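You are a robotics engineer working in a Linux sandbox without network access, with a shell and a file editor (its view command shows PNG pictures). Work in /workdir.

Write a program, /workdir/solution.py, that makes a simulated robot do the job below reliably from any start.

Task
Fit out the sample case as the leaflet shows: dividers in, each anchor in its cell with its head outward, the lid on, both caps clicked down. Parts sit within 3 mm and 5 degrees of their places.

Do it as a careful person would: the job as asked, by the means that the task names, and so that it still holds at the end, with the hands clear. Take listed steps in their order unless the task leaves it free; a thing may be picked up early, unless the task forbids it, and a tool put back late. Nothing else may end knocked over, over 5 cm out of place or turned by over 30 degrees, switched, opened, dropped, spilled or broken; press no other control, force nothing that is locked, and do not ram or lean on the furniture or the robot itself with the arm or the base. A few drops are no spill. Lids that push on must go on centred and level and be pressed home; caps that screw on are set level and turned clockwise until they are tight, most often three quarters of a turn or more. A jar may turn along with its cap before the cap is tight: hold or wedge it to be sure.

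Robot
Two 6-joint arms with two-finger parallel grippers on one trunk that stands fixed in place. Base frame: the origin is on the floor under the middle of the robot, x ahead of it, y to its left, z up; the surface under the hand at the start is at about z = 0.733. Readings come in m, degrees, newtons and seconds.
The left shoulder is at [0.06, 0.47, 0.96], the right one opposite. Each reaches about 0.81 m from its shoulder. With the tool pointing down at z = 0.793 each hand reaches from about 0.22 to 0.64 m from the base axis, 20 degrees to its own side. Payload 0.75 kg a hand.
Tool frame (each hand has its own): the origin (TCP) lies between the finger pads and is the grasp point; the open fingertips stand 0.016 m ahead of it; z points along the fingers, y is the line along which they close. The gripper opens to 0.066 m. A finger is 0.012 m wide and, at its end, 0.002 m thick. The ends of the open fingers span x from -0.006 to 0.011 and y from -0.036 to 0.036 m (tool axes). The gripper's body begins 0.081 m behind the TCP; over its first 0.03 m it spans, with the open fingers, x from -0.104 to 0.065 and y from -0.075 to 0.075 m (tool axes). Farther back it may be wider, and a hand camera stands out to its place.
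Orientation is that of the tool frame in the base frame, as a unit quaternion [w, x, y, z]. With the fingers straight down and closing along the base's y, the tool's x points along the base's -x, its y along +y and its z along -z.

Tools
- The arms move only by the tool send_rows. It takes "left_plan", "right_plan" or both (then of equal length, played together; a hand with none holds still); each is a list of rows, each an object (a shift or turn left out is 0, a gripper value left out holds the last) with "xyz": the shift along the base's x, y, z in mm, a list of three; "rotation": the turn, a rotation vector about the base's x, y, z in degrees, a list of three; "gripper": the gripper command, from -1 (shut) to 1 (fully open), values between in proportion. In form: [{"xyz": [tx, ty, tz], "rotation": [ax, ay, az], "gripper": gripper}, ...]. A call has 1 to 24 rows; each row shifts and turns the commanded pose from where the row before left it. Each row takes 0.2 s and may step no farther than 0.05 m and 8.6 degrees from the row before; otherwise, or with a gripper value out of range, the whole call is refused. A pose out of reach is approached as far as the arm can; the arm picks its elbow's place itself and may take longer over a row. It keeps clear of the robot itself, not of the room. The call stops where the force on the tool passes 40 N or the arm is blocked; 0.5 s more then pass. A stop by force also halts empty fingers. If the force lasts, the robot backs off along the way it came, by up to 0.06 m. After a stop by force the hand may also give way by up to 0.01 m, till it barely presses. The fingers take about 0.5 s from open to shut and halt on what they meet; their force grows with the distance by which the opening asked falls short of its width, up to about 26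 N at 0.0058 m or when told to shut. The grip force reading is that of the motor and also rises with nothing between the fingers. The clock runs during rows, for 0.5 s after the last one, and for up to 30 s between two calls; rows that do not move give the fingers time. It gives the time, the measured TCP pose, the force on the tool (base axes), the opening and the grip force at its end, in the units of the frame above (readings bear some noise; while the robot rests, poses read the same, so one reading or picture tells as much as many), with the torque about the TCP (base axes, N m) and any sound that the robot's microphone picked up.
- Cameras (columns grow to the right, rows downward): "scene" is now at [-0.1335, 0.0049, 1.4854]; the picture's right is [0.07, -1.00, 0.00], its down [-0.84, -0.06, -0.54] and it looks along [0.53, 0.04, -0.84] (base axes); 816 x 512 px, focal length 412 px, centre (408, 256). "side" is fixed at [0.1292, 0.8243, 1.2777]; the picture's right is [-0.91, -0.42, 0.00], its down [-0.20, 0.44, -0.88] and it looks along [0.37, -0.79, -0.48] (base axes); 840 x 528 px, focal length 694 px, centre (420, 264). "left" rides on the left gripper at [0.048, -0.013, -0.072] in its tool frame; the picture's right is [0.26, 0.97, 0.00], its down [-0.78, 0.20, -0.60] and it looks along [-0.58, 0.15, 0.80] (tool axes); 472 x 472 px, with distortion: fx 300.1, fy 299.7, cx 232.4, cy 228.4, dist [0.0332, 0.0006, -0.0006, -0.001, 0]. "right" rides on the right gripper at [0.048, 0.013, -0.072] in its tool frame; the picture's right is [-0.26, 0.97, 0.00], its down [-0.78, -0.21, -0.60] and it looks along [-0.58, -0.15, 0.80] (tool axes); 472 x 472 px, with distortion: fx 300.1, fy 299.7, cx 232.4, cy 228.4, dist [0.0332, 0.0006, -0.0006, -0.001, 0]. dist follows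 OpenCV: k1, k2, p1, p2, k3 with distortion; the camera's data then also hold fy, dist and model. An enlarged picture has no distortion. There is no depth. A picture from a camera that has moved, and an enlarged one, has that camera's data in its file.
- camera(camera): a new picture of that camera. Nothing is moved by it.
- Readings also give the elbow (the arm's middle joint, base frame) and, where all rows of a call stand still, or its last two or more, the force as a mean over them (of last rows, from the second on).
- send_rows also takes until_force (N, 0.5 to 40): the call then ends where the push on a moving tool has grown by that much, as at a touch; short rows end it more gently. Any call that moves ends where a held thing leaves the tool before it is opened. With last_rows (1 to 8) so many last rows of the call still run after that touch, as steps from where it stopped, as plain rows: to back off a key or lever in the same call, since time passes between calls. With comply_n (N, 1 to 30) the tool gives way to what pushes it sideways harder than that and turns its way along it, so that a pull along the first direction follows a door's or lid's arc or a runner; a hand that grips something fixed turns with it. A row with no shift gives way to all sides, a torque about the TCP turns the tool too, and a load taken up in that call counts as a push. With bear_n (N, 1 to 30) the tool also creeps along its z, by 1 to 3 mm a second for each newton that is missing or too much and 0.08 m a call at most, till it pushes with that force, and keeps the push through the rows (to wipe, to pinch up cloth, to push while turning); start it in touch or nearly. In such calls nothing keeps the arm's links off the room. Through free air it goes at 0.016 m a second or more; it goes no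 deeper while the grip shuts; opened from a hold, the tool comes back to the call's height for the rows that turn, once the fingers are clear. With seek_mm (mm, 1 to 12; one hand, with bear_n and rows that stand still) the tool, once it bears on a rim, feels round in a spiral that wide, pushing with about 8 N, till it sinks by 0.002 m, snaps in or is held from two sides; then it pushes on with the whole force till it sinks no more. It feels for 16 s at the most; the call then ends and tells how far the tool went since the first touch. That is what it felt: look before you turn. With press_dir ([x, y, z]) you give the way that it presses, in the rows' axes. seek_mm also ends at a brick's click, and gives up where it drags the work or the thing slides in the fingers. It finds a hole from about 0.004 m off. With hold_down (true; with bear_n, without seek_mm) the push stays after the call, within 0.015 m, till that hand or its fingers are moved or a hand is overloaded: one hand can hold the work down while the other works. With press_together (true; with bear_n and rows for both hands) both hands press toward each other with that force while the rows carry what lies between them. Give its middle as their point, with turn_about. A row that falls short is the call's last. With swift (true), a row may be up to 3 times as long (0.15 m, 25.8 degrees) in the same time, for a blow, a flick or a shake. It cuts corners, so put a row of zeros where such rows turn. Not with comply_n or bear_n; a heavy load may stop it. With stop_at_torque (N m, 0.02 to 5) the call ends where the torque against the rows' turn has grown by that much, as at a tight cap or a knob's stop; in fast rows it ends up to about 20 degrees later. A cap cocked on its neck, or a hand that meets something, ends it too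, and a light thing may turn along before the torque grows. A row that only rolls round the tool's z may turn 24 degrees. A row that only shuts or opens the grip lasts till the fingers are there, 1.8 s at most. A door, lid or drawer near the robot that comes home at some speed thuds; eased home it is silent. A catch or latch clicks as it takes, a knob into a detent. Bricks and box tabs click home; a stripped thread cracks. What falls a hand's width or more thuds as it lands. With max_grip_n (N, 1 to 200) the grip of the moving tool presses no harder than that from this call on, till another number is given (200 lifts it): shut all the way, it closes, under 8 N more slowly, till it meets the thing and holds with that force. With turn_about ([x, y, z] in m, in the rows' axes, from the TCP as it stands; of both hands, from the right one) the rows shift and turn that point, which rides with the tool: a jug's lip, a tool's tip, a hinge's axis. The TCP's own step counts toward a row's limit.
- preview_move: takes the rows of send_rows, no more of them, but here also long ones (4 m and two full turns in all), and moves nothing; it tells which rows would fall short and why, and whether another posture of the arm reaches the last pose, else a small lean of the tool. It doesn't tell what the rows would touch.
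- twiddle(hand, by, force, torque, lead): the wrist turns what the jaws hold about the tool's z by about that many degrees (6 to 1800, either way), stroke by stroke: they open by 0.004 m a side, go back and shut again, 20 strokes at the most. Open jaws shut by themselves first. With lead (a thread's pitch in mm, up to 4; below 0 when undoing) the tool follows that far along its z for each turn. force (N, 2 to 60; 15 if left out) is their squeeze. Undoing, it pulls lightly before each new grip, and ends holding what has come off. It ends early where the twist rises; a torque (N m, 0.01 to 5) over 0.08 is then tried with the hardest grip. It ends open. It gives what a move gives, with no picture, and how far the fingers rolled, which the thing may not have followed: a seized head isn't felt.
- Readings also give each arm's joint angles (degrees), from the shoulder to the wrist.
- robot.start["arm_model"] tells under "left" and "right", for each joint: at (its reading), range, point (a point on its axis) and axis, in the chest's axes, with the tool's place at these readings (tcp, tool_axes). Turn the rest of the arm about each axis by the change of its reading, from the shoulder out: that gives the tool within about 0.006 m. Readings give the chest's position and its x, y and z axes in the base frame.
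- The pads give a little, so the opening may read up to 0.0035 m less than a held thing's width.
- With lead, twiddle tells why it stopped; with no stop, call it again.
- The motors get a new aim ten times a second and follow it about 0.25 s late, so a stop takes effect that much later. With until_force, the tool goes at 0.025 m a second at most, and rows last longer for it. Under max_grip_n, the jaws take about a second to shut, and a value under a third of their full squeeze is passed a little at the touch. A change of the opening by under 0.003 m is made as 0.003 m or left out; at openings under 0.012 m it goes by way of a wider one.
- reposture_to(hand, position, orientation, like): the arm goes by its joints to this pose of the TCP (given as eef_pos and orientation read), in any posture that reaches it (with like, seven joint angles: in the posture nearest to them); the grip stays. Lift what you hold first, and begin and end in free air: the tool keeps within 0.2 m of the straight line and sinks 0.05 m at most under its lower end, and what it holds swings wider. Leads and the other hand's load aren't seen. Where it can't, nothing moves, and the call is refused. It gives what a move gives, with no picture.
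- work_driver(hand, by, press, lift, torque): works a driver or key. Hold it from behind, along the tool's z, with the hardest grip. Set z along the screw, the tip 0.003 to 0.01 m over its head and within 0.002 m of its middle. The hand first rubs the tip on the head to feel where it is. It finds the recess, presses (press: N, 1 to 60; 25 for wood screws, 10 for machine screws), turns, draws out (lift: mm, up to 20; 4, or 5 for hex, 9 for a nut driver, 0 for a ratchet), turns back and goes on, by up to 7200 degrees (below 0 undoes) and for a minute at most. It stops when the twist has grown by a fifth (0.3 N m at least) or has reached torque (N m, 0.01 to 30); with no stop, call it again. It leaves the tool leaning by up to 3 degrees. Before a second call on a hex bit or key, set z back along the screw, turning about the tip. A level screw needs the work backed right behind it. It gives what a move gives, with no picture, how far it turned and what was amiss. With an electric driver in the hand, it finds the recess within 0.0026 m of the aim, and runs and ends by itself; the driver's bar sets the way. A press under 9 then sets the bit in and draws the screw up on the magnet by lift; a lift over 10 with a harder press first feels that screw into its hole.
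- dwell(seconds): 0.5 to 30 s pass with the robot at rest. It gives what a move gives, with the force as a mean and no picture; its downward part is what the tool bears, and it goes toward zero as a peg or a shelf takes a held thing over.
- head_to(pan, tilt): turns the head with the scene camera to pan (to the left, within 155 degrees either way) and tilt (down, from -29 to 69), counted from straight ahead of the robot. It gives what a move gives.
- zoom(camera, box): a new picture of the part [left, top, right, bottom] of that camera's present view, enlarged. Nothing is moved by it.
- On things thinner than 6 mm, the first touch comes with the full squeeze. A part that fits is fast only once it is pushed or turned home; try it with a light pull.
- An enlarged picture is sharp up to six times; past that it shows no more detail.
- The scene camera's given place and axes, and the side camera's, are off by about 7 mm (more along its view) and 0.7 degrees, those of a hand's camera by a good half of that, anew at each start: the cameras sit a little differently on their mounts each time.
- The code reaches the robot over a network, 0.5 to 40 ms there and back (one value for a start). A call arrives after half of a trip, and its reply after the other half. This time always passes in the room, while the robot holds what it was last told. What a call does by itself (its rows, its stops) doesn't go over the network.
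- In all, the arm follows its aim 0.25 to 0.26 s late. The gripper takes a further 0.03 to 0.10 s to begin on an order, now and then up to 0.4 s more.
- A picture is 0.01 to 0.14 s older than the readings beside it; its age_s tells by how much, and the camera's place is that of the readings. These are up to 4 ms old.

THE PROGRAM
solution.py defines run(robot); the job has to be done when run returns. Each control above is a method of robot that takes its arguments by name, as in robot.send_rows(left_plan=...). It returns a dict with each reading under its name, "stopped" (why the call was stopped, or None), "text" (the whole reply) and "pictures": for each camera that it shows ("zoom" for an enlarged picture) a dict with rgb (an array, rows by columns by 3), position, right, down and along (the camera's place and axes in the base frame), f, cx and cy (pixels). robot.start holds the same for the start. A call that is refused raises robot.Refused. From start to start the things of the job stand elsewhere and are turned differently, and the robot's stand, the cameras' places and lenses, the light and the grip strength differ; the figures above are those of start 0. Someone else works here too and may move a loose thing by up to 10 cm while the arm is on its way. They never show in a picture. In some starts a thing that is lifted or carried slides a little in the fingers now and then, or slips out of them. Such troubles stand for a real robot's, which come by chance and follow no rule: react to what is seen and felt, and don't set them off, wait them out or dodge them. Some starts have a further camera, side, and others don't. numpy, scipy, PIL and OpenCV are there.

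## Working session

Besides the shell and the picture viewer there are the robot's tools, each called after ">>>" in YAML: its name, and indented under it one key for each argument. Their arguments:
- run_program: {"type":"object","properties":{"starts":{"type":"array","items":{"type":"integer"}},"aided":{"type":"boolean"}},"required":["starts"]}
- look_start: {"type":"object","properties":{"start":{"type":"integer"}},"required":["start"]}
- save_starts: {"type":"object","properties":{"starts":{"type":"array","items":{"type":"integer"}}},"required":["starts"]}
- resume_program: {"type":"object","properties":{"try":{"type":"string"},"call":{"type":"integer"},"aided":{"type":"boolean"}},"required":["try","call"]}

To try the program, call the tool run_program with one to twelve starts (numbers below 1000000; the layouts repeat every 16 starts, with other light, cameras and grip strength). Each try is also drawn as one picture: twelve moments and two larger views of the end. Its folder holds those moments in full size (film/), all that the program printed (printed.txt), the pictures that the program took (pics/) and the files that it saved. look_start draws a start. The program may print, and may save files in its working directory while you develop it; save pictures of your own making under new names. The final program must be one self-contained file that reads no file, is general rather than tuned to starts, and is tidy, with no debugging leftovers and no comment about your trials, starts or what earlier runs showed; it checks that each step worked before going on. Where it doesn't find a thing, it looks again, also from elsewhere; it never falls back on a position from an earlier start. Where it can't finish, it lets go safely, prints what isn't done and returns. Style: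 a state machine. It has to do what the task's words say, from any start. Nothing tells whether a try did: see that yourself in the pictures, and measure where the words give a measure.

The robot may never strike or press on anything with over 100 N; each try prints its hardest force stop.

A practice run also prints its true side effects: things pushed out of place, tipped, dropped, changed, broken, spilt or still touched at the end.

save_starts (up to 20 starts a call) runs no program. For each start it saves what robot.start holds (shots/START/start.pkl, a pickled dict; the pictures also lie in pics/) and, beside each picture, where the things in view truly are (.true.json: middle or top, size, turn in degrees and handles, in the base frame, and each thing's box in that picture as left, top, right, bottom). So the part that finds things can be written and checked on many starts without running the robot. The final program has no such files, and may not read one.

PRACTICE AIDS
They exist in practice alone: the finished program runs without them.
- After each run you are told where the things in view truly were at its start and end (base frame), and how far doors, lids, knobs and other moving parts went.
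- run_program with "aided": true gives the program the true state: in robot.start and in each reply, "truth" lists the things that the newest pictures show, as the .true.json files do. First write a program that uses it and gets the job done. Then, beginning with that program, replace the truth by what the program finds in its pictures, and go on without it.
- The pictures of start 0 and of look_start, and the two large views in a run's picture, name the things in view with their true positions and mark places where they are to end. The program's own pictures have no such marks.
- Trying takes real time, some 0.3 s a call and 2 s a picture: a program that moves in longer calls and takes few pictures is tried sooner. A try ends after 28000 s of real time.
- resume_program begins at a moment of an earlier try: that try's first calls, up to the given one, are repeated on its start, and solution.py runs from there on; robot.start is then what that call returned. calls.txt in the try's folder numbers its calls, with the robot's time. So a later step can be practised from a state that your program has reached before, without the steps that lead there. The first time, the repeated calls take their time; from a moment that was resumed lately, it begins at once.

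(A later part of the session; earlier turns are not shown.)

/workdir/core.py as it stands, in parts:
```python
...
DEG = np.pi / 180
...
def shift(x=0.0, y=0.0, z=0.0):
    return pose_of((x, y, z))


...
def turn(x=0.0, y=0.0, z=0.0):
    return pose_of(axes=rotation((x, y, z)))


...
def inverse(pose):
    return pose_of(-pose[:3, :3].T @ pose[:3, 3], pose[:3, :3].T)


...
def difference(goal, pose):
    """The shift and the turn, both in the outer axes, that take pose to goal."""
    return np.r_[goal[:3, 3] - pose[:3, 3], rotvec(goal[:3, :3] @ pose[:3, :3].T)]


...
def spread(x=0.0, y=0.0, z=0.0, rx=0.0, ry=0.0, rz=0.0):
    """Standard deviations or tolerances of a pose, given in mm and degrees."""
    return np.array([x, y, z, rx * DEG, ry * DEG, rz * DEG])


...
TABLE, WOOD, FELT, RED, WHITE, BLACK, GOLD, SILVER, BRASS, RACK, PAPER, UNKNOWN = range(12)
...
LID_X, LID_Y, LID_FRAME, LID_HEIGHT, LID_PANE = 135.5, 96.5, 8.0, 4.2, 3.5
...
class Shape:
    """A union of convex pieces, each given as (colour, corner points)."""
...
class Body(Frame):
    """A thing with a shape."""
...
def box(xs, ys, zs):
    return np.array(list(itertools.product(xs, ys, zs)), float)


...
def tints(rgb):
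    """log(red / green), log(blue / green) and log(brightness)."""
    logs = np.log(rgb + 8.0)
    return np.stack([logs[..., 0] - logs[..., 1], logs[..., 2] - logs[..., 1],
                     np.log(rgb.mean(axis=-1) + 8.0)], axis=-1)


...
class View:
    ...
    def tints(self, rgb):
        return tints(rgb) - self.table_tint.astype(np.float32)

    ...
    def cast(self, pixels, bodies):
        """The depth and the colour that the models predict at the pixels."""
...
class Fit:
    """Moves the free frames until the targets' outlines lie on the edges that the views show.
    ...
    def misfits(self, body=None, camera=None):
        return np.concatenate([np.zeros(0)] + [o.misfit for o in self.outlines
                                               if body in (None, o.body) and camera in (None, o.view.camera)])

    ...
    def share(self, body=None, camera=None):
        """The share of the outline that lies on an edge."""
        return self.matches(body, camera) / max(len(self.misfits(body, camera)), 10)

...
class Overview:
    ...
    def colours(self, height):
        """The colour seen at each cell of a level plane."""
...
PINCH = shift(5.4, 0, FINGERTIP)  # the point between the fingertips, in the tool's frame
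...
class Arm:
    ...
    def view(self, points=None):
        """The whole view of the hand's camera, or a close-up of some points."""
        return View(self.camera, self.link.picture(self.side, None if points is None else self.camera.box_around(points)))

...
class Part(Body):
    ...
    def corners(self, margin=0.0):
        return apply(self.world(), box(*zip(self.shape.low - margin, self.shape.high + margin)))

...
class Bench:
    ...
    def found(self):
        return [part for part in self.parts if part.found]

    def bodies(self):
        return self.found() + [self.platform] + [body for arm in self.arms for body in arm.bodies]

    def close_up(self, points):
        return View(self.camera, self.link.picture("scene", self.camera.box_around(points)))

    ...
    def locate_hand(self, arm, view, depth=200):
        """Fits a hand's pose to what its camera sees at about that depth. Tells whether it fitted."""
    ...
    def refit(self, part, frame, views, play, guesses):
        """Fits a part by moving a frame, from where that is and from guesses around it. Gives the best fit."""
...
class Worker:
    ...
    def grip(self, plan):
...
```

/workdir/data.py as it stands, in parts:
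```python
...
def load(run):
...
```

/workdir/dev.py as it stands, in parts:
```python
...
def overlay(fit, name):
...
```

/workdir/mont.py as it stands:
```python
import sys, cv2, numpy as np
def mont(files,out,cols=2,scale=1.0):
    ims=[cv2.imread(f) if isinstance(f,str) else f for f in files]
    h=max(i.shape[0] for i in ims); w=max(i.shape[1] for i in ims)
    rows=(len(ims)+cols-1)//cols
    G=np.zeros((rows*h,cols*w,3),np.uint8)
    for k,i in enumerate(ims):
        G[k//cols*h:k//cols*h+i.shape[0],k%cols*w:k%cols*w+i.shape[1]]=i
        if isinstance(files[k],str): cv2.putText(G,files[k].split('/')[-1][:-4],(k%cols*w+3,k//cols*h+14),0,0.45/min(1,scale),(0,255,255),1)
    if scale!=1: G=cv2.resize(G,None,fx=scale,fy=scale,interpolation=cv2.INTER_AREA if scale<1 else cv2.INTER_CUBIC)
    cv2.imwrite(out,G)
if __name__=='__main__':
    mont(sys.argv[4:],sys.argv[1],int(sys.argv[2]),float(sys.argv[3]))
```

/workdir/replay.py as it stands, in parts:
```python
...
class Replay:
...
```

View /workdir/runs/020_start1/film.png

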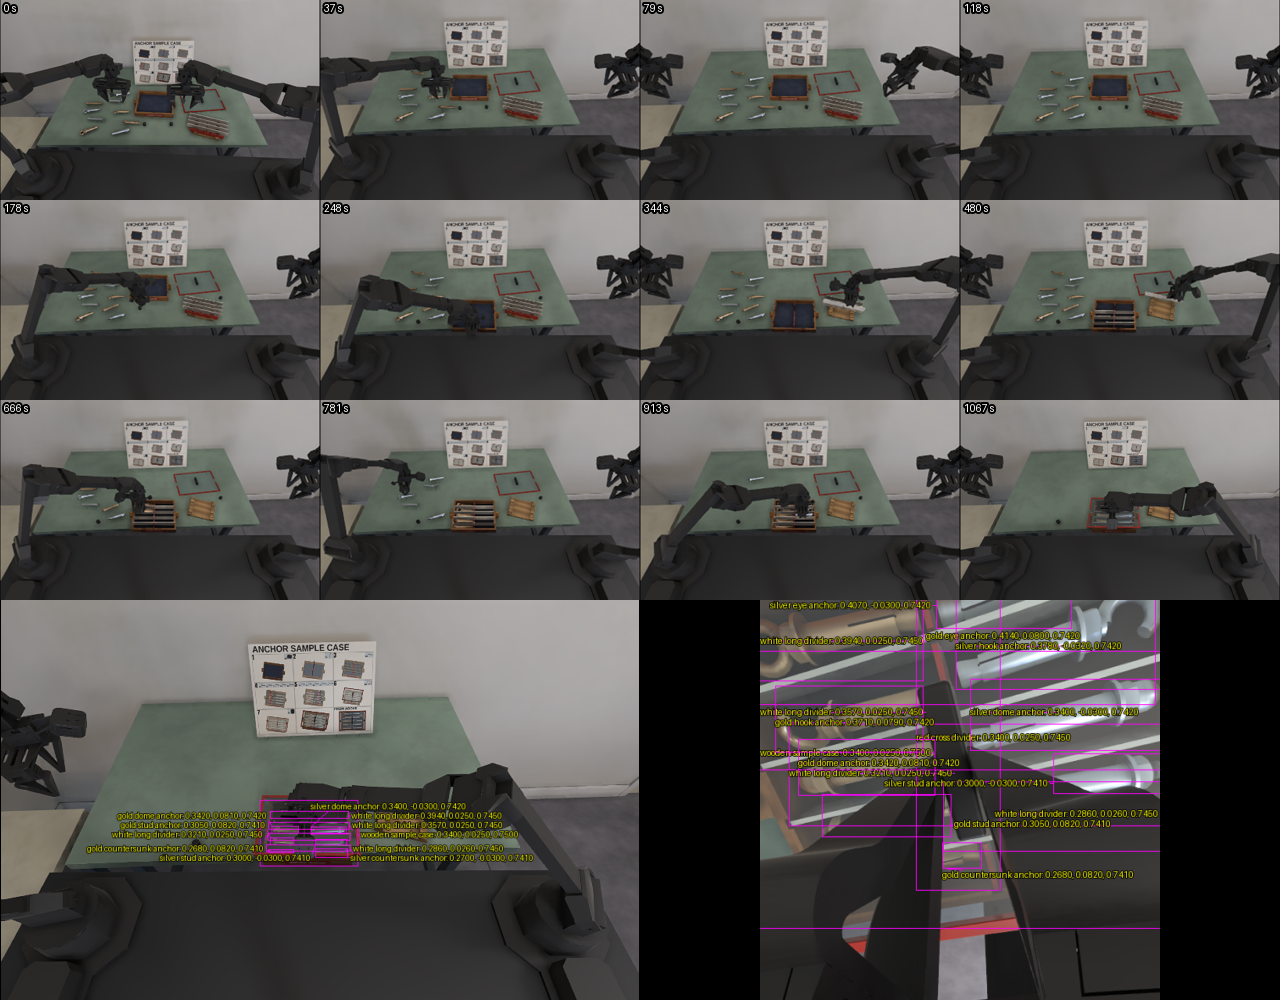

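```bash
cd /workdir && cat > tmp/t20.py <<'E'
import pickle,sys,numpy as np
from core import *
log=pickle.load(open(f'runs/{sys.argv[1]}/log.pkl','rb'))
def tpose(t): return shift(*np.array(t['centre']) * 1000) @ turn(z=t['yaw'] * DEG)
last={};t=0;H={}
for i,(n,k,o) in enumerate(log):
    t=o.get('time',t)
    T={x['name']:x for x in o.get('truth') or []}
    if 'wooden sample case' in T and o.get('pictures'):
        C=tpose(T['wooden sample case'])
        for nm,x in T.items():
            if 'anchor' in nm or 'case' in nm:
                L=inverse(C)@tpose(x) if 'anchor' in nm else C
                if 'anchor' in nm and (abs(L[0,3])>80 or abs(L[1,3])>90 or L[2,3]>-6): continue
                v=np.r_[L[:2,3].round(0),np.array(x['size'])*1000] if 'size' in x else L[:2,3].round(0)
                if nm not in last or np.abs(v-last[nm]).max()>(1.1 if 'anchor' in nm else .5): H.setdefault(nm,[]).append((i,int(t),*v.round().astype(int).tolist())); last[nm]=v
for k,v in H.items(): print(k,v[-14:])
print(x)
E
export OMP_NUM_THREADS=1 PYTHONPATH=.; python3 tmp/t20.py 020_start1; python3 tmp/t20.py 020_start6;  grep -E ' X |TRUE|SOUND|SEAT|CRASH|Setback|STOPPED|END|NO PLAN' runs/020_start6/printed.txt | cut -c1-120
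```

```text
 155  206 SEAT cross divider right
 191  262 X height 25.6
 195  265 X height 19.6
 199  269 X home [-1.   0.3  0.9 -0.5  0.3  0.2]
 205  274 X pressed 5 [-1.7  0.6  1.5 -0.4  0.6  0.5]
 210  278 TRUE cross divider [ 0.1  1.  20. ] -90 seen [-0.1  0.5 20.5] -89.9
 210  278 SEAT long divider 1 right
 245  326 X height 26.7
 249  329 X height 20.4
 253  332 X home [ 0.1  0.2  1.7  0.1  0.2 -0.2]
 259  338 X pressed 5 [ 0.7 -0.1  0.3  0.7 -0.3  0.2]
 264  342 TRUE long divider 1 [ -0.7 -54.1  20. ] 0 seen [ -0.1 -54.   20.5] -0.1
 264  342 SEAT long divider 2 right
 302  384 X height 25.0
 306  387 X height 19.6
 310  391 X home [ 0.7  0.1 -0.1  0.7  0.3 -0. ]
 316  396 X pressed 5 [ 1.2 -0.1 -0.1  1.2 -0.5  0.1]
 321  400 TRUE long divider 2 [  0.4 -18.1  20. ] 0 seen [  0.6 -18.1  20.5] -0.1
 321  400 SEAT long divider 3 right
 346  430 X height 26.4
 350  433 X height 19.9
 354  437 X home [-1.  -0.3  0.2 -1.   0.7 -0.4]
 360  442 X pressed 5 [-0.2 -0.2 -0.1 -0.2  0.2 -0.7]
 365  447 TRUE long divider 3 [-0.5 17.1 20. ] 0 seen [ 0.2 17.9 20.5] 0.1
 365  447 SEAT long divider 4 right
 395  480 X height 26.0
 399  483 X height 20.6
 403  487 X home [-0.5  0.6  3.9 -0.5  0.5  3.2]
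 409  492 X pressed 5 [-0.3  0.6  1.2 -0.3  0.5 -0.3]
 414  497 TRUE long divider 4 [-0.3 54.2 20. ] 0 seen [-0.  54.5 20.5] -0.1
 414  497 NO PLAN gold eye anchor
 414  497 SEAT gold hook anchor left
 436  537 X depth 12 [ 0.2  0.4 11.9  0.2  0.5 11.9]
 440  540 X depth 8 [-0.  -0.5  7.4 -0.  -0.4  7.4]
 444  544 X depth 4 [ 0.5  0.3  4.   0.4 -0.   3.9]
 448  547 X depth 0 [ 0.3  0.1  2.5  0.3 -0.3  2.9]
 452  551 X before [0.5 0.4 6.3 0.5 0.  6.3]
 452  551 TRUE gold hook anchor [-55.1  35.9  23. ] 175 seen [-54.4  35.5  23.4] -179.7
 457  556 TRUE gold hook anchor [-54.3  32.9  17. ] 111 seen [-54.4  32.8  17.1] -178.9
 457  556 SEAT gold dome anchor left
 485  594 X before [-0.4 -0.  11.  -0.4 -0.3 11.8]
 485  594 TRUE gold dome anchor [-55.2  -0.2  27. ] -180 seen [-55.9  -0.2  27.6] -179.8
 490  599 TRUE gold dome anchor [-54.    2.7  16. ] -111 seen [-54.6   2.6  16.2] 178.6
 490  599 SEAT gold stud anchor left
 516  629 X before [-0.   0.6 10.3 -0.   0.4 10.3]
 516  629 TRUE gold stud anchor [-55.3 -35.3  26. ] 166 seen [-55.5 -35.5  26.4] -179.9
 521  634 TRUE gold stud anchor [-55.  -32.3  16. ] -103 seen [-55.6 -32.2  16.1] 179.0
 521  634 SEAT gold countersunk anchor left
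 545  664 X before [ 0.1  0.2 11.2  0.1  0.2 10.8]
 545  664 TRUE gold countersunk anchor [-55.5 -72.4  26. ] 178 seen [-55.4 -71.8  26.6] 180.0
 550  669 TRUE gold countersunk anchor [-55.4 -71.4  15. ] -180 seen [-55.4 -71.5  15.6] 179.9
 550  669 SEAT silver eye anchor left
 570  702 X depth 12 [-0.5 -0.7 12.1 -0.5 -1.1 11.9]
 574  706 X depth 8 [-0.3 -0.3  8.4 -0.3 -1.1  8.1]
 578  710 X depth 4 [ 0.  -0.2  7.7  0.  -0.7  7.7]
 582  713 X depth 0 [ 0.4 -0.4  7.5  0.5 -0.1  7.3]
 586  717 X before [-0.5 -0.5  8.  -0.4  0.1  7.8]
 586  717 TRUE silver eye anchor [56.4 71.4 25. ] 2 seen [54.6 71.8 25. ] 0.4
 591  722 TRUE silver eye anchor [54.4 71.5 17. ] 0 seen [53.7 72.3 17.1] 0.3
 591  722 SEAT silver hook anchor left
 620  763 X depth 12 [-0.3  1.  12.7 -0.4  0.7 13. ]
 624  767 X depth 8 [-0.3  1.1  9.4 -0.3  1.   9.8]
 628  771 X depth 4 [-0.2  0.1  5.2 -0.2 -0.1  5.1]
 632  775 X depth 0 [ 0.7  0.1  4.8  0.8 -0.3  4.7]
 636  778 X before [-1.  -0.   5.4 -1.  -0.5  4.5]
 636  778 TRUE silver hook anchor [54.3 35.4 22. ] -18 seen [54.  36.5 22. ] -0.3
 641  784 TRUE silver hook anchor [53.4 36.5 17. ] -1 seen [53.5 37.2 17.5] -0.2
 641  784 SEAT silver dome anchor left
 664  813 X before [ 0.2  0.3 11.3  0.1  0.1 12.2]
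 664  813 TRUE silver dome anchor [55.2  0.2 28. ] 75 seen [55.7  0.2 27.9] -0.1
 669  818 TRUE silver dome anchor [55.4  2.2 16. ] 1 seen [55.8  3.1 16.2] 0.9
 669  818 SEAT silver stud anchor left
 692  851 X before [-0.5 -0.2 11.7 -0.5  0.3 10.9]
 692  851 TRUE silver stud anchor [ 55.1 -35.9  27. ] 4 seen [ 55.  -36.   27.3] 0.3
 697  856 TRUE silver stud anchor [ 55.1 -35.9  16. ] 0 seen [ 55.4 -35.8  15.8] 0.2
 697  856 SEAT silver countersunk anchor left
 726  894 X before [-0.5  0.2 11.  -0.5  0.1 10.6]
 726  894 TRUE silver countersunk anchor [ 53.9 -72.   26. ] -3 seen [ 55.  -71.8  26.3] -0.1
 731  898 TRUE silver countersunk anchor [ 54.9 -72.1  15. ] 0 seen [ 55.1 -71.7  15.6] -0.0
 731  898 SEAT lid right
CRASH
    say('SEAT',x.name,pl.arm.side); W.seat(pl); used.append(pl.target[:3,3]); true_in_case(x); return pl
    raise Setback(f"the {part.name} is not where it was")
<run_path>.Setback: the case is not where it was
 754  933 END wall 1095 cpu 225Traceback (most recent call last):
  File "/workdir/tmp/t20.py", line 2, in <module>
    from core import *
  File "/workdir/core.py", line 12, in <module>
    import cv2
ModuleNotFoundError: No module named 'cv2'
Traceback (most recent call last):
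  File "/workdir/tmp/t20.py", line 2, in <module>
    from core import *
  File "/workdir/core.py", line 12, in <module>
    import cv2
ModuleNotFoundError: No module named 'cv2'
```

```bash
cd /workdir && echo $PYTHONPATH; cat > py <<'E'
#!/bin/bash
export OMP_NUM_THREADS=1 PYTHONPATH=$PYTHONPATH:/workdir; exec python3 "$@"
E
chmod +x py; ./py tmp/t20.py 020_start1; ./py tmp/t20.py 020_start6; nproc
```

```text
wooden sample case [(167, 231, 490, 48, 271, 193, 50), (169, 234, 467, 42, 271, 193, 50), (171, 236, 447, 40, 271, 193, 50), (173, 238, 426, 38, 271, 193, 50), (175, 240, 404, 35, 271, 193, 50), (177, 243, 385, 31, 271, 193, 50), (179, 245, 364, 29, 271, 193, 50), (181, 247, 342, 24, 271, 193, 50), (183, 249, 342, 25, 271, 193, 50), (392, 502, 343, 25, 271, 193, 50), (455, 581, 341, 26, 271, 193, 50), (610, 772, 340, 26, 271, 193, 50), (692, 876, 341, 25, 271, 193, 50), (811, 1032, 340, 25, 271, 193, 50)]
gold eye anchor [(455, 581, -56, 72, 24, 28, 99), (541, 685, -55, 74, 24, 28, 99), (610, 772, -55, 68, 24, 28, 99), (650, 824, -55, 74, 24, 28, 99)]
gold hook anchor [(497, 625, -55, 36, 24, 29, 99), (541, 685, -54, 33, 24, 29, 99), (692, 876, -54, 31, 24, 29, 99)]
gold dome anchor [(541, 685, -55, 1, 24, 24, 98)]
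gold stud anchor [(571, 724, -56, -35, 24, 24, 98)]
gold countersunk anchor [(610, 772, -56, -72, 24, 24, 98)]
silver eye anchor [(650, 824, 56, 74, 24, 28, 99), (811, 1032, 54, 68, 24, 28, 99)]
silver hook anchor [(692, 876, 57, 35, 24, 29, 99), (730, 919, 57, 38, 24, 29, 99)]
silver dome anchor [(728, 919, 55, -1, 24, 24, 98), (811, 1032, 55, 1, 24, 24, 98)]
silver stud anchor [(773, 980, 55, -40, 24, 24, 98)]
silver countersunk anchor [(811, 1032, 56, -69, 24, 24, 98)]
{'name': 'silver eye anchor', 'centre': [0.407, -0.03, 0.742], 'size': [0.024, 0.028, 0.099], 'yaw': -9.0, 'tilt': 85, 'foot_top_z': [0.721, 0.763]}
wooden sample case [(143, 195, 385, 41, 271, 193, 50), (145, 198, 373, 38, 271, 193, 50), (147, 200, 357, 28, 271, 193, 50), (149, 201, 356, 28, 271, 193, 50), (197, 268, 356, 29, 271, 193, 50), (308, 390, 356, 28, 271, 193, 50), (352, 436, 355, 27, 271, 193, 50), (401, 487, 355, 28, 271, 193, 50), (407, 492, 355, 27, 271, 193, 50), (488, 599, 354, 27, 271, 193, 50), (519, 633, 355, 27, 271, 193, 50), (548, 669, 354, 27, 271, 193, 50), (584, 717, 355, 27, 271, 193, 50), (589, 722, 354, 27, 271, 193, 50)]
gold hook anchor [(455, 555, -54, 33, 24, 29, 99)]
gold dome anchor [(488, 599, -54, 3, 24, 24, 98)]
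gold stud anchor [(519, 633, -55, -32, 24, 24, 98), (667, 818, -56, -39, 24, 24, 98), (695, 855, -56, -34, 24, 24, 98)]
gold countersunk anchor [(548, 669, -55, -71, 24, 24, 98)]
silver eye anchor [(589, 722, 54, 72, 24, 28, 99)]
silver hook anchor [(639, 783, 53, 36, 24, 29, 99), (667, 818, 54, 39, 24, 29, 99)]
silver dome anchor [(667, 818, 55, 2, 24, 24, 98)]
silver stud anchor [(695, 855, 55, -36, 24, 24, 98)]
silver countersunk anchor [(729, 898, 55, -72, 24, 24, 98)]
{'name': 'silver eye anchor', 'centre': [0.43, -0.021, 0.739], 'size': [0.024, 0.028, 0.099], 'yaw': -84.0, 'tilt': 85, 'foot_top_z': [0.723, 0.756]}
2
```

```bash
cd /workdir && cat > tmp/t21.py <<'E'
import sys; from replay import *; import replay
import os
for run,i in (('020_start3',180),('020_start1',835),('020_start6',754),('020_start5',108)):
    R=Replay('/workdir/runs/'+run); b=R.at(i); arm=R.arm
    views=[arm.view(), b.close_up(b.case.corners(35))]
    b.locate_hand(arm,views[0])
    f=Fit(views[1:],[b.case],b.bodies(),{b.case:spread(3,3,rz=1)},3); print(run,f.share(),len(f.misfits()))
    f=Fit(views,b.found(),b.bodies(),{b.case:spread(3,3,rz=1)},3)
    class RB: log=[0]*(i+1)
    replay.RB=RB; os.chdir('/workdir/tmp'); overlay(f,'x')
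E
./py tmp/t21.py && ./py mont.py tmp/a.jpg 1 0.9 tmp/o0180x.jpg tmp/o0835x.jpg tmp/o0108x.jpg; grep -E 'WAY|SLIDE|CASE|ASIDE' runs/020_start3/printed.txt
```

```text
020_start3 0.0 481
020_start1 0.6551724137931034 232
020_start6 0.7180616740088106 227
020_start5 0.9927007299270073 137
  62   83 WAY [526.61 -31.34] -90.85180609509068 [345.  30.] -90.85180609509068 ['gold stud anchor', 'silver dome anchor', 'second cap']
  62   83 ASIDE gold stud anchor
  80  110 ASIDE silver dome anchor
 102  142 ASIDE second cap
 129  176 SLIDE left [-113.5  -71.4   34. ] 11
 176  234 CASE off [-1.83 -0.64 -0.    0.    0.   -0.62]
 176  234 WAY [343.17  29.36] -91.47370007632061 [353.  20.] -81.47370007632061 []
 176  234 SLIDE left [-17.42  92.5   34.84] 11
    pl=P.case_plan(way); say('SLIDE',pl.arm.side,pl.grasp.pose[:3,3],len(pl.target)); W.slide_case(pl); say('CASE off',difference(B.case.pose,pl.target[-1])/U)
```

View /workdir/tmp/a.jpg

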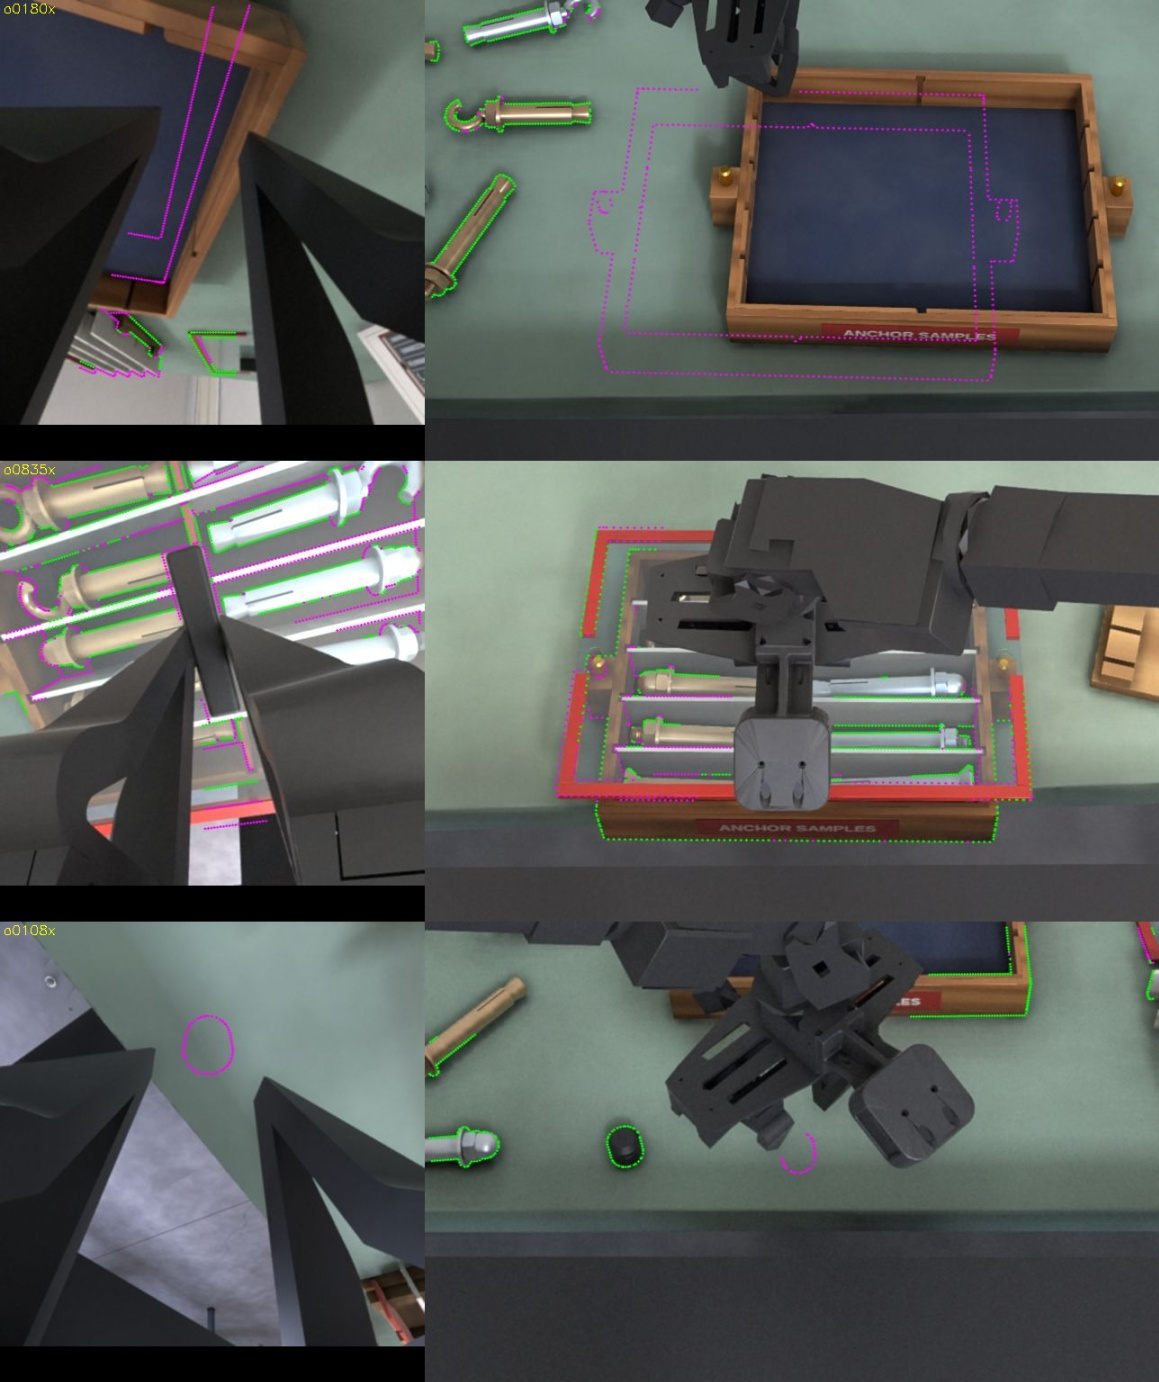

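```bash
cd /workdir
cat tmp/t19.py; cat stills.py | head -30
```

```text
import sys,time; sys.path.insert(0,'.')
from core import *; from mock import Mock; from multiprocessing import Pool
np.set_printoptions(precision=0,suppress=True)
def lean(P): return '%d/%d'%(np.arcsin(P[2,0])/DEG,np.arcsin(P[2,1])/DEG)
def job(n):
    m=Mock(n); link=Link(m); b=m.b; b.arms=[Arm(link,s) for s in ('left','right')]; b.table=m.table; b.platform=m.extra[0]; p=Planner(b); t=time.time(); o=[]
    def aside(part,way,seats=None):
        if seats is None:
            seats=part.seats
            if isinstance(part,Cap): k=1 if part.middle()[1]>=max(c.middle()[1] for c in b.caps) else -1; seats=[max(seats,key=lambda s:k*(way[-1]@s)[1,3])]
        pl=p.aside_plan(part,seats,way)
        if not pl: o.append('NO-ASIDE %s %s'%(part.name,part.middle())); return
        H=part.world()@pl.grasp.pose; o.append('aside[%s %s %s %.1f>%s]'%(part.name[:9],part.middle()[:2],lean(H),pl.arm.chain.strain(H),pl.target[:2,3]) if len(way)==1 else '+'); part.place(pl.target); return True
    for k in range(3):
        way,bl=p.case_way()
        if len(way)==1: break
        o.append('case %s %d -> %s %d str %d'%(way[0][:2,3],yaw_of(way[0])/DEG,way[-1][:2,3],yaw_of(way[-1])/DEG,p.case_stretch(way[-1])))
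        for x in bl: aside(x,way)
        pl=p.case_plan(way)
        if not pl: o.append('NO CASE PLAN'); break
        o.append('%s %s %s %d;'%(pl.arm.side,pl.grasp.pose[:2,3],lean(pl.grasp.pose),len(pl.target))); b.case.pose=pl.target[-1]
    o.append('%.0fs\n   '%(time.time()-t)); used=[]
    for x in b.dividers+b.anchors+[b.lid]+b.caps:
        seats=[s for s in x.seats if not any(norm(s[:3,3]-u)<1 for u in used)]; pl=p.seat_plan(x,seats)
        if not pl and isinstance(x,(Anchor,Cap,Lid)) and aside(x,[b.case.pose],seats): pl=p.seat_plan(x,seats)
        if not pl: o.append('FAIL '+x.name); continue
        H=x.world()@pl.grasp.pose; s1,s2=10*pl.arm.chain.strain(H),10*pl.arm.chain.strain(x.hand_for(b.case.pose@pl.target,pl.grasp.pose)); o+=['%s:%s(%d,%d)'%(x.name[:9],lean(H),s1,s2)]*int(max(s1,s2)>8 or H[2,2]>-.85); x.pose,x.parent=pl.target,b.case; used.append(pl.target[:3,3])
    return '%d '%n+' '.join(o)+' %.0fs'%(time.time()-t)
for r in Pool(2).map(job,eval(sys.argv[1])): print(r.replace('.]',']').replace('. ',' '))
"""fake robot that serves scene zooms out of the stored datasets (runs 007/008)"""
import data, cv2, numpy as np
class Stills:
    class Refused(Exception): pass
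    def __init__(s,n):
        log,P=data.load(f'runs/00{7+n//8}_start{n}'); s.start=dict(log[0][2]); s.last=P[0]['last']; s.truth=P[0]['truth']
        s.start.update({k:v for k,v in s.last.items() if k!='pictures'})
        for c,p in s.start['pictures'].items(): p['rgb']=np.zeros((512,816,3) if c=='scene' else (472,472,3),np.uint8)
        s.P=[data.pic(o) for o in P if o['cam']=='scene' and o['last'] is s.last]; s.P.sort(key=lambda p:p['f'])
    def head_to(s,**k): return s.last
    def zoom(s,camera,box):
        if camera!='scene': return dict(pictures={'zoom':s.start['pictures'][camera]},text='')
        F=s.P[0]; k=816/(box[2]-box[0]); o=dict(F,f=F['f']*k,cx=(F['cx']-box[0])*k,cy=(F['cy']-box[1])*k); im=np.zeros((512,816,3),np.uint8)
        for p in s.P:
            r=o['f']/p['f']; cv2.warpAffine(p['rgb'],np.array([[r,0,o['cx']-.5-r*(p['cx']-.5)],[0,r,o['cy']-.5-r*(p['cy']-.5)]]),(816,512),im,cv2.INTER_LINEAR,cv2.BORDER_TRANSPARENT)
        o['rgb']=im; return dict(pictures={'zoom':o},truth=s.truth,text='')
```

```bash
cd /workdir && cat > tmp/t22.py <<'E'
import sys; from replay import *; import replay
names='TABLE WOOD FELT RED WHITE BLACK GOLD SILVER BRASS RACK PAPER'.split()
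pane=Shape([(WHITE,box((-LID_X,LID_X),(-LID_Y,LID_Y),(0.5,LID_PANE)))])
for run,i in (('020_start1',835),('020_start6',754)):
    R=Replay('/workdir/runs/'+run); b=R.at(i); arm=R.arm
    views=[arm.view(), b.close_up(b.case.corners(35))]
    b.locate_hand(arm,views[0])
    f=b.refit(b.lid,arm.grip,views,spread(3,.4,3,1,4,.5),[]); print(f.share(),difference(arm.grip.pose,PINCH)/U)
    for v in views:
        h,w=v.rgb.shape[:2]; px=np.dstack(np.indices((h,w))[::-1]).reshape(-1,2).astype(float)
        d,c=v.cast(px,b.bodies()); pd,_=v.cast(px,[Body('p',pane,parent=b.lid)]); t=v.tints(v.rgb); print(run,v.camera.name,v.table_tint)
        for k,n in enumerate(names):
          for veil in (1,0):
            m=cv2.erode(np.uint8((c==k)&((pd<d)==veil)).reshape(h,w),np.ones((5,5),np.uint8))>0
            if m.sum()>20 and (veil or n in('RED','BLACK')): print('  ',n,veil,m.sum(),np.percentile(t[m],[15,50,85],axis=0).T.ravel())
E
./py tmp/t22.py
```

```text
0.8051948051948052 [-0.71  0.29  2.97  0.31  0.36 -0.28]
020_start1 right [-0.12 -0.06  5.17]
   TABLE 1 1302 [-0.    0.07  0.11  0.01  0.05  0.12 -0.41 -0.27 -0.11]
   WOOD 1 9262 [ 0.13  0.15  0.22 -0.02  0.03  0.05 -0.62 -0.54 -0.35]
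   FELT 1 20831 [ 0.09  0.11  0.12  0.06  0.07  0.08 -0.64 -0.52 -0.43]
   RED 1 738 [ 0.35  0.44  0.54  0.04  0.04  0.05 -0.37 -0.27 -0.25]
   RED 0 719 [ 0.77  0.85  0.91  0.01  0.02  0.03 -0.26 -0.24 -0.19]
   WHITE 1 12407 [ 0.08  0.08  0.1   0.04  0.05  0.07 -0.47 -0.24  0.25]
   BLACK 0 6352 [ 0.12  0.13  0.14  0.05  0.06  0.08 -1.22 -1.01 -0.91]
   GOLD 1 14704 [ 0.18  0.2   0.21 -0.09 -0.07 -0.04 -0.38 -0.18 -0.03]
   SILVER 1 14172 [ 0.04  0.06  0.1   0.07  0.09  0.1  -0.06  0.15  0.36]
020_start1 scene [-0.09 -0.11  4.92]
   TABLE 1 5637 [-0.02  0.01  0.03  0.07  0.08  0.08 -0.41 -0.31 -0.22]
   WOOD 1 7424 [ 0.15  0.24  0.27 -0.05  0.    0.07 -0.48 -0.34 -0.23]
   FELT 1 692 [ 0.07  0.08  0.09  0.11  0.13  0.14 -0.62 -0.6  -0.59]
   RED 0 9583 [ 1.02  1.05  1.12  0.01  0.03  0.04 -0.38 -0.34 -0.27]
   WHITE 1 15785 [ 0.06  0.07  0.08  0.09  0.11  0.12 -0.49 -0.34 -0.17]
   GOLD 1 4444 [ 0.14  0.17  0.18 -0.05 -0.03  0.02 -0.35 -0.07  0.09]
   SILVER 1 5092 [ 0.01  0.03  0.04  0.14  0.15  0.17 -0.17  0.02  0.17]
   BRASS 1 164 [ 0.23  0.28  0.32 -0.4  -0.23 -0.06 -0.43 -0.3  -0.09]
0.7517482517482518 [-0.35  0.5  -1.15  0.23  0.55  0.22]
020_start6 right [-0.14 -0.03  4.67]
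   TABLE 1 670 [ 0.08  0.12  0.13  0.04  0.04  0.11 -0.25 -0.21  0.18]
   WOOD 1 5872 [ 0.13  0.16  0.22 -0.03  0.01  0.04 -0.43 -0.33 -0.13]
   FELT 1 25676 [ 0.08  0.09  0.11  0.06  0.08  0.09 -0.44 -0.37 -0.29]
   RED 1 780 [ 0.29  0.42  0.53  0.02  0.04  0.05 -0.16 -0.08 -0.02]
   RED 0 916 [ 0.66  0.77  0.87  0.01  0.04  0.06 -0.02  0.06  0.16]
   WHITE 1 12546 [ 0.08  0.09  0.11  0.03  0.05  0.06 -0.29 -0.1   0.42]
   BLACK 0 8388 [ 0.12  0.13  0.14  0.05  0.07  0.09 -1.06 -0.83 -0.7 ]
   GOLD 1 8980 [ 0.19  0.2   0.22 -0.11 -0.09 -0.06 -0.15  0.04  0.15]
   SILVER 1 13693 [0.03 0.05 0.07 0.07 0.09 0.11 0.1  0.39 0.69]
020_start6 scene [-0.08 -0.14  4.62]
   TABLE 1 4801 [-0.02  0.    0.02  0.08  0.1   0.11 -0.39 -0.25 -0.13]
   WOOD 1 6645 [ 0.13  0.21  0.24 -0.    0.05  0.11 -0.43 -0.27 -0.17]
   FELT 1 352 [ 0.05  0.06  0.07  0.14  0.15  0.16 -0.58 -0.54 -0.52]
   RED 0 8087 [ 0.98  1.02  1.1   0.03  0.05  0.07 -0.33 -0.27 -0.2 ]
   WHITE 1 14343 [ 0.05  0.06  0.07  0.1   0.13  0.14 -0.39 -0.31 -0.17]
   GOLD 1 4501 [ 0.12  0.16  0.18 -0.03  0.    0.06 -0.28 -0.01  0.25]
   SILVER 1 3376 [-0.02  0.    0.02  0.16  0.18  0.21 -0.1   0.19  0.5 ]
   BRASS 1 134 [ 0.21  0.25  0.28 -0.28 -0.13 -0.   -0.38 -0.32 -0.01]
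```

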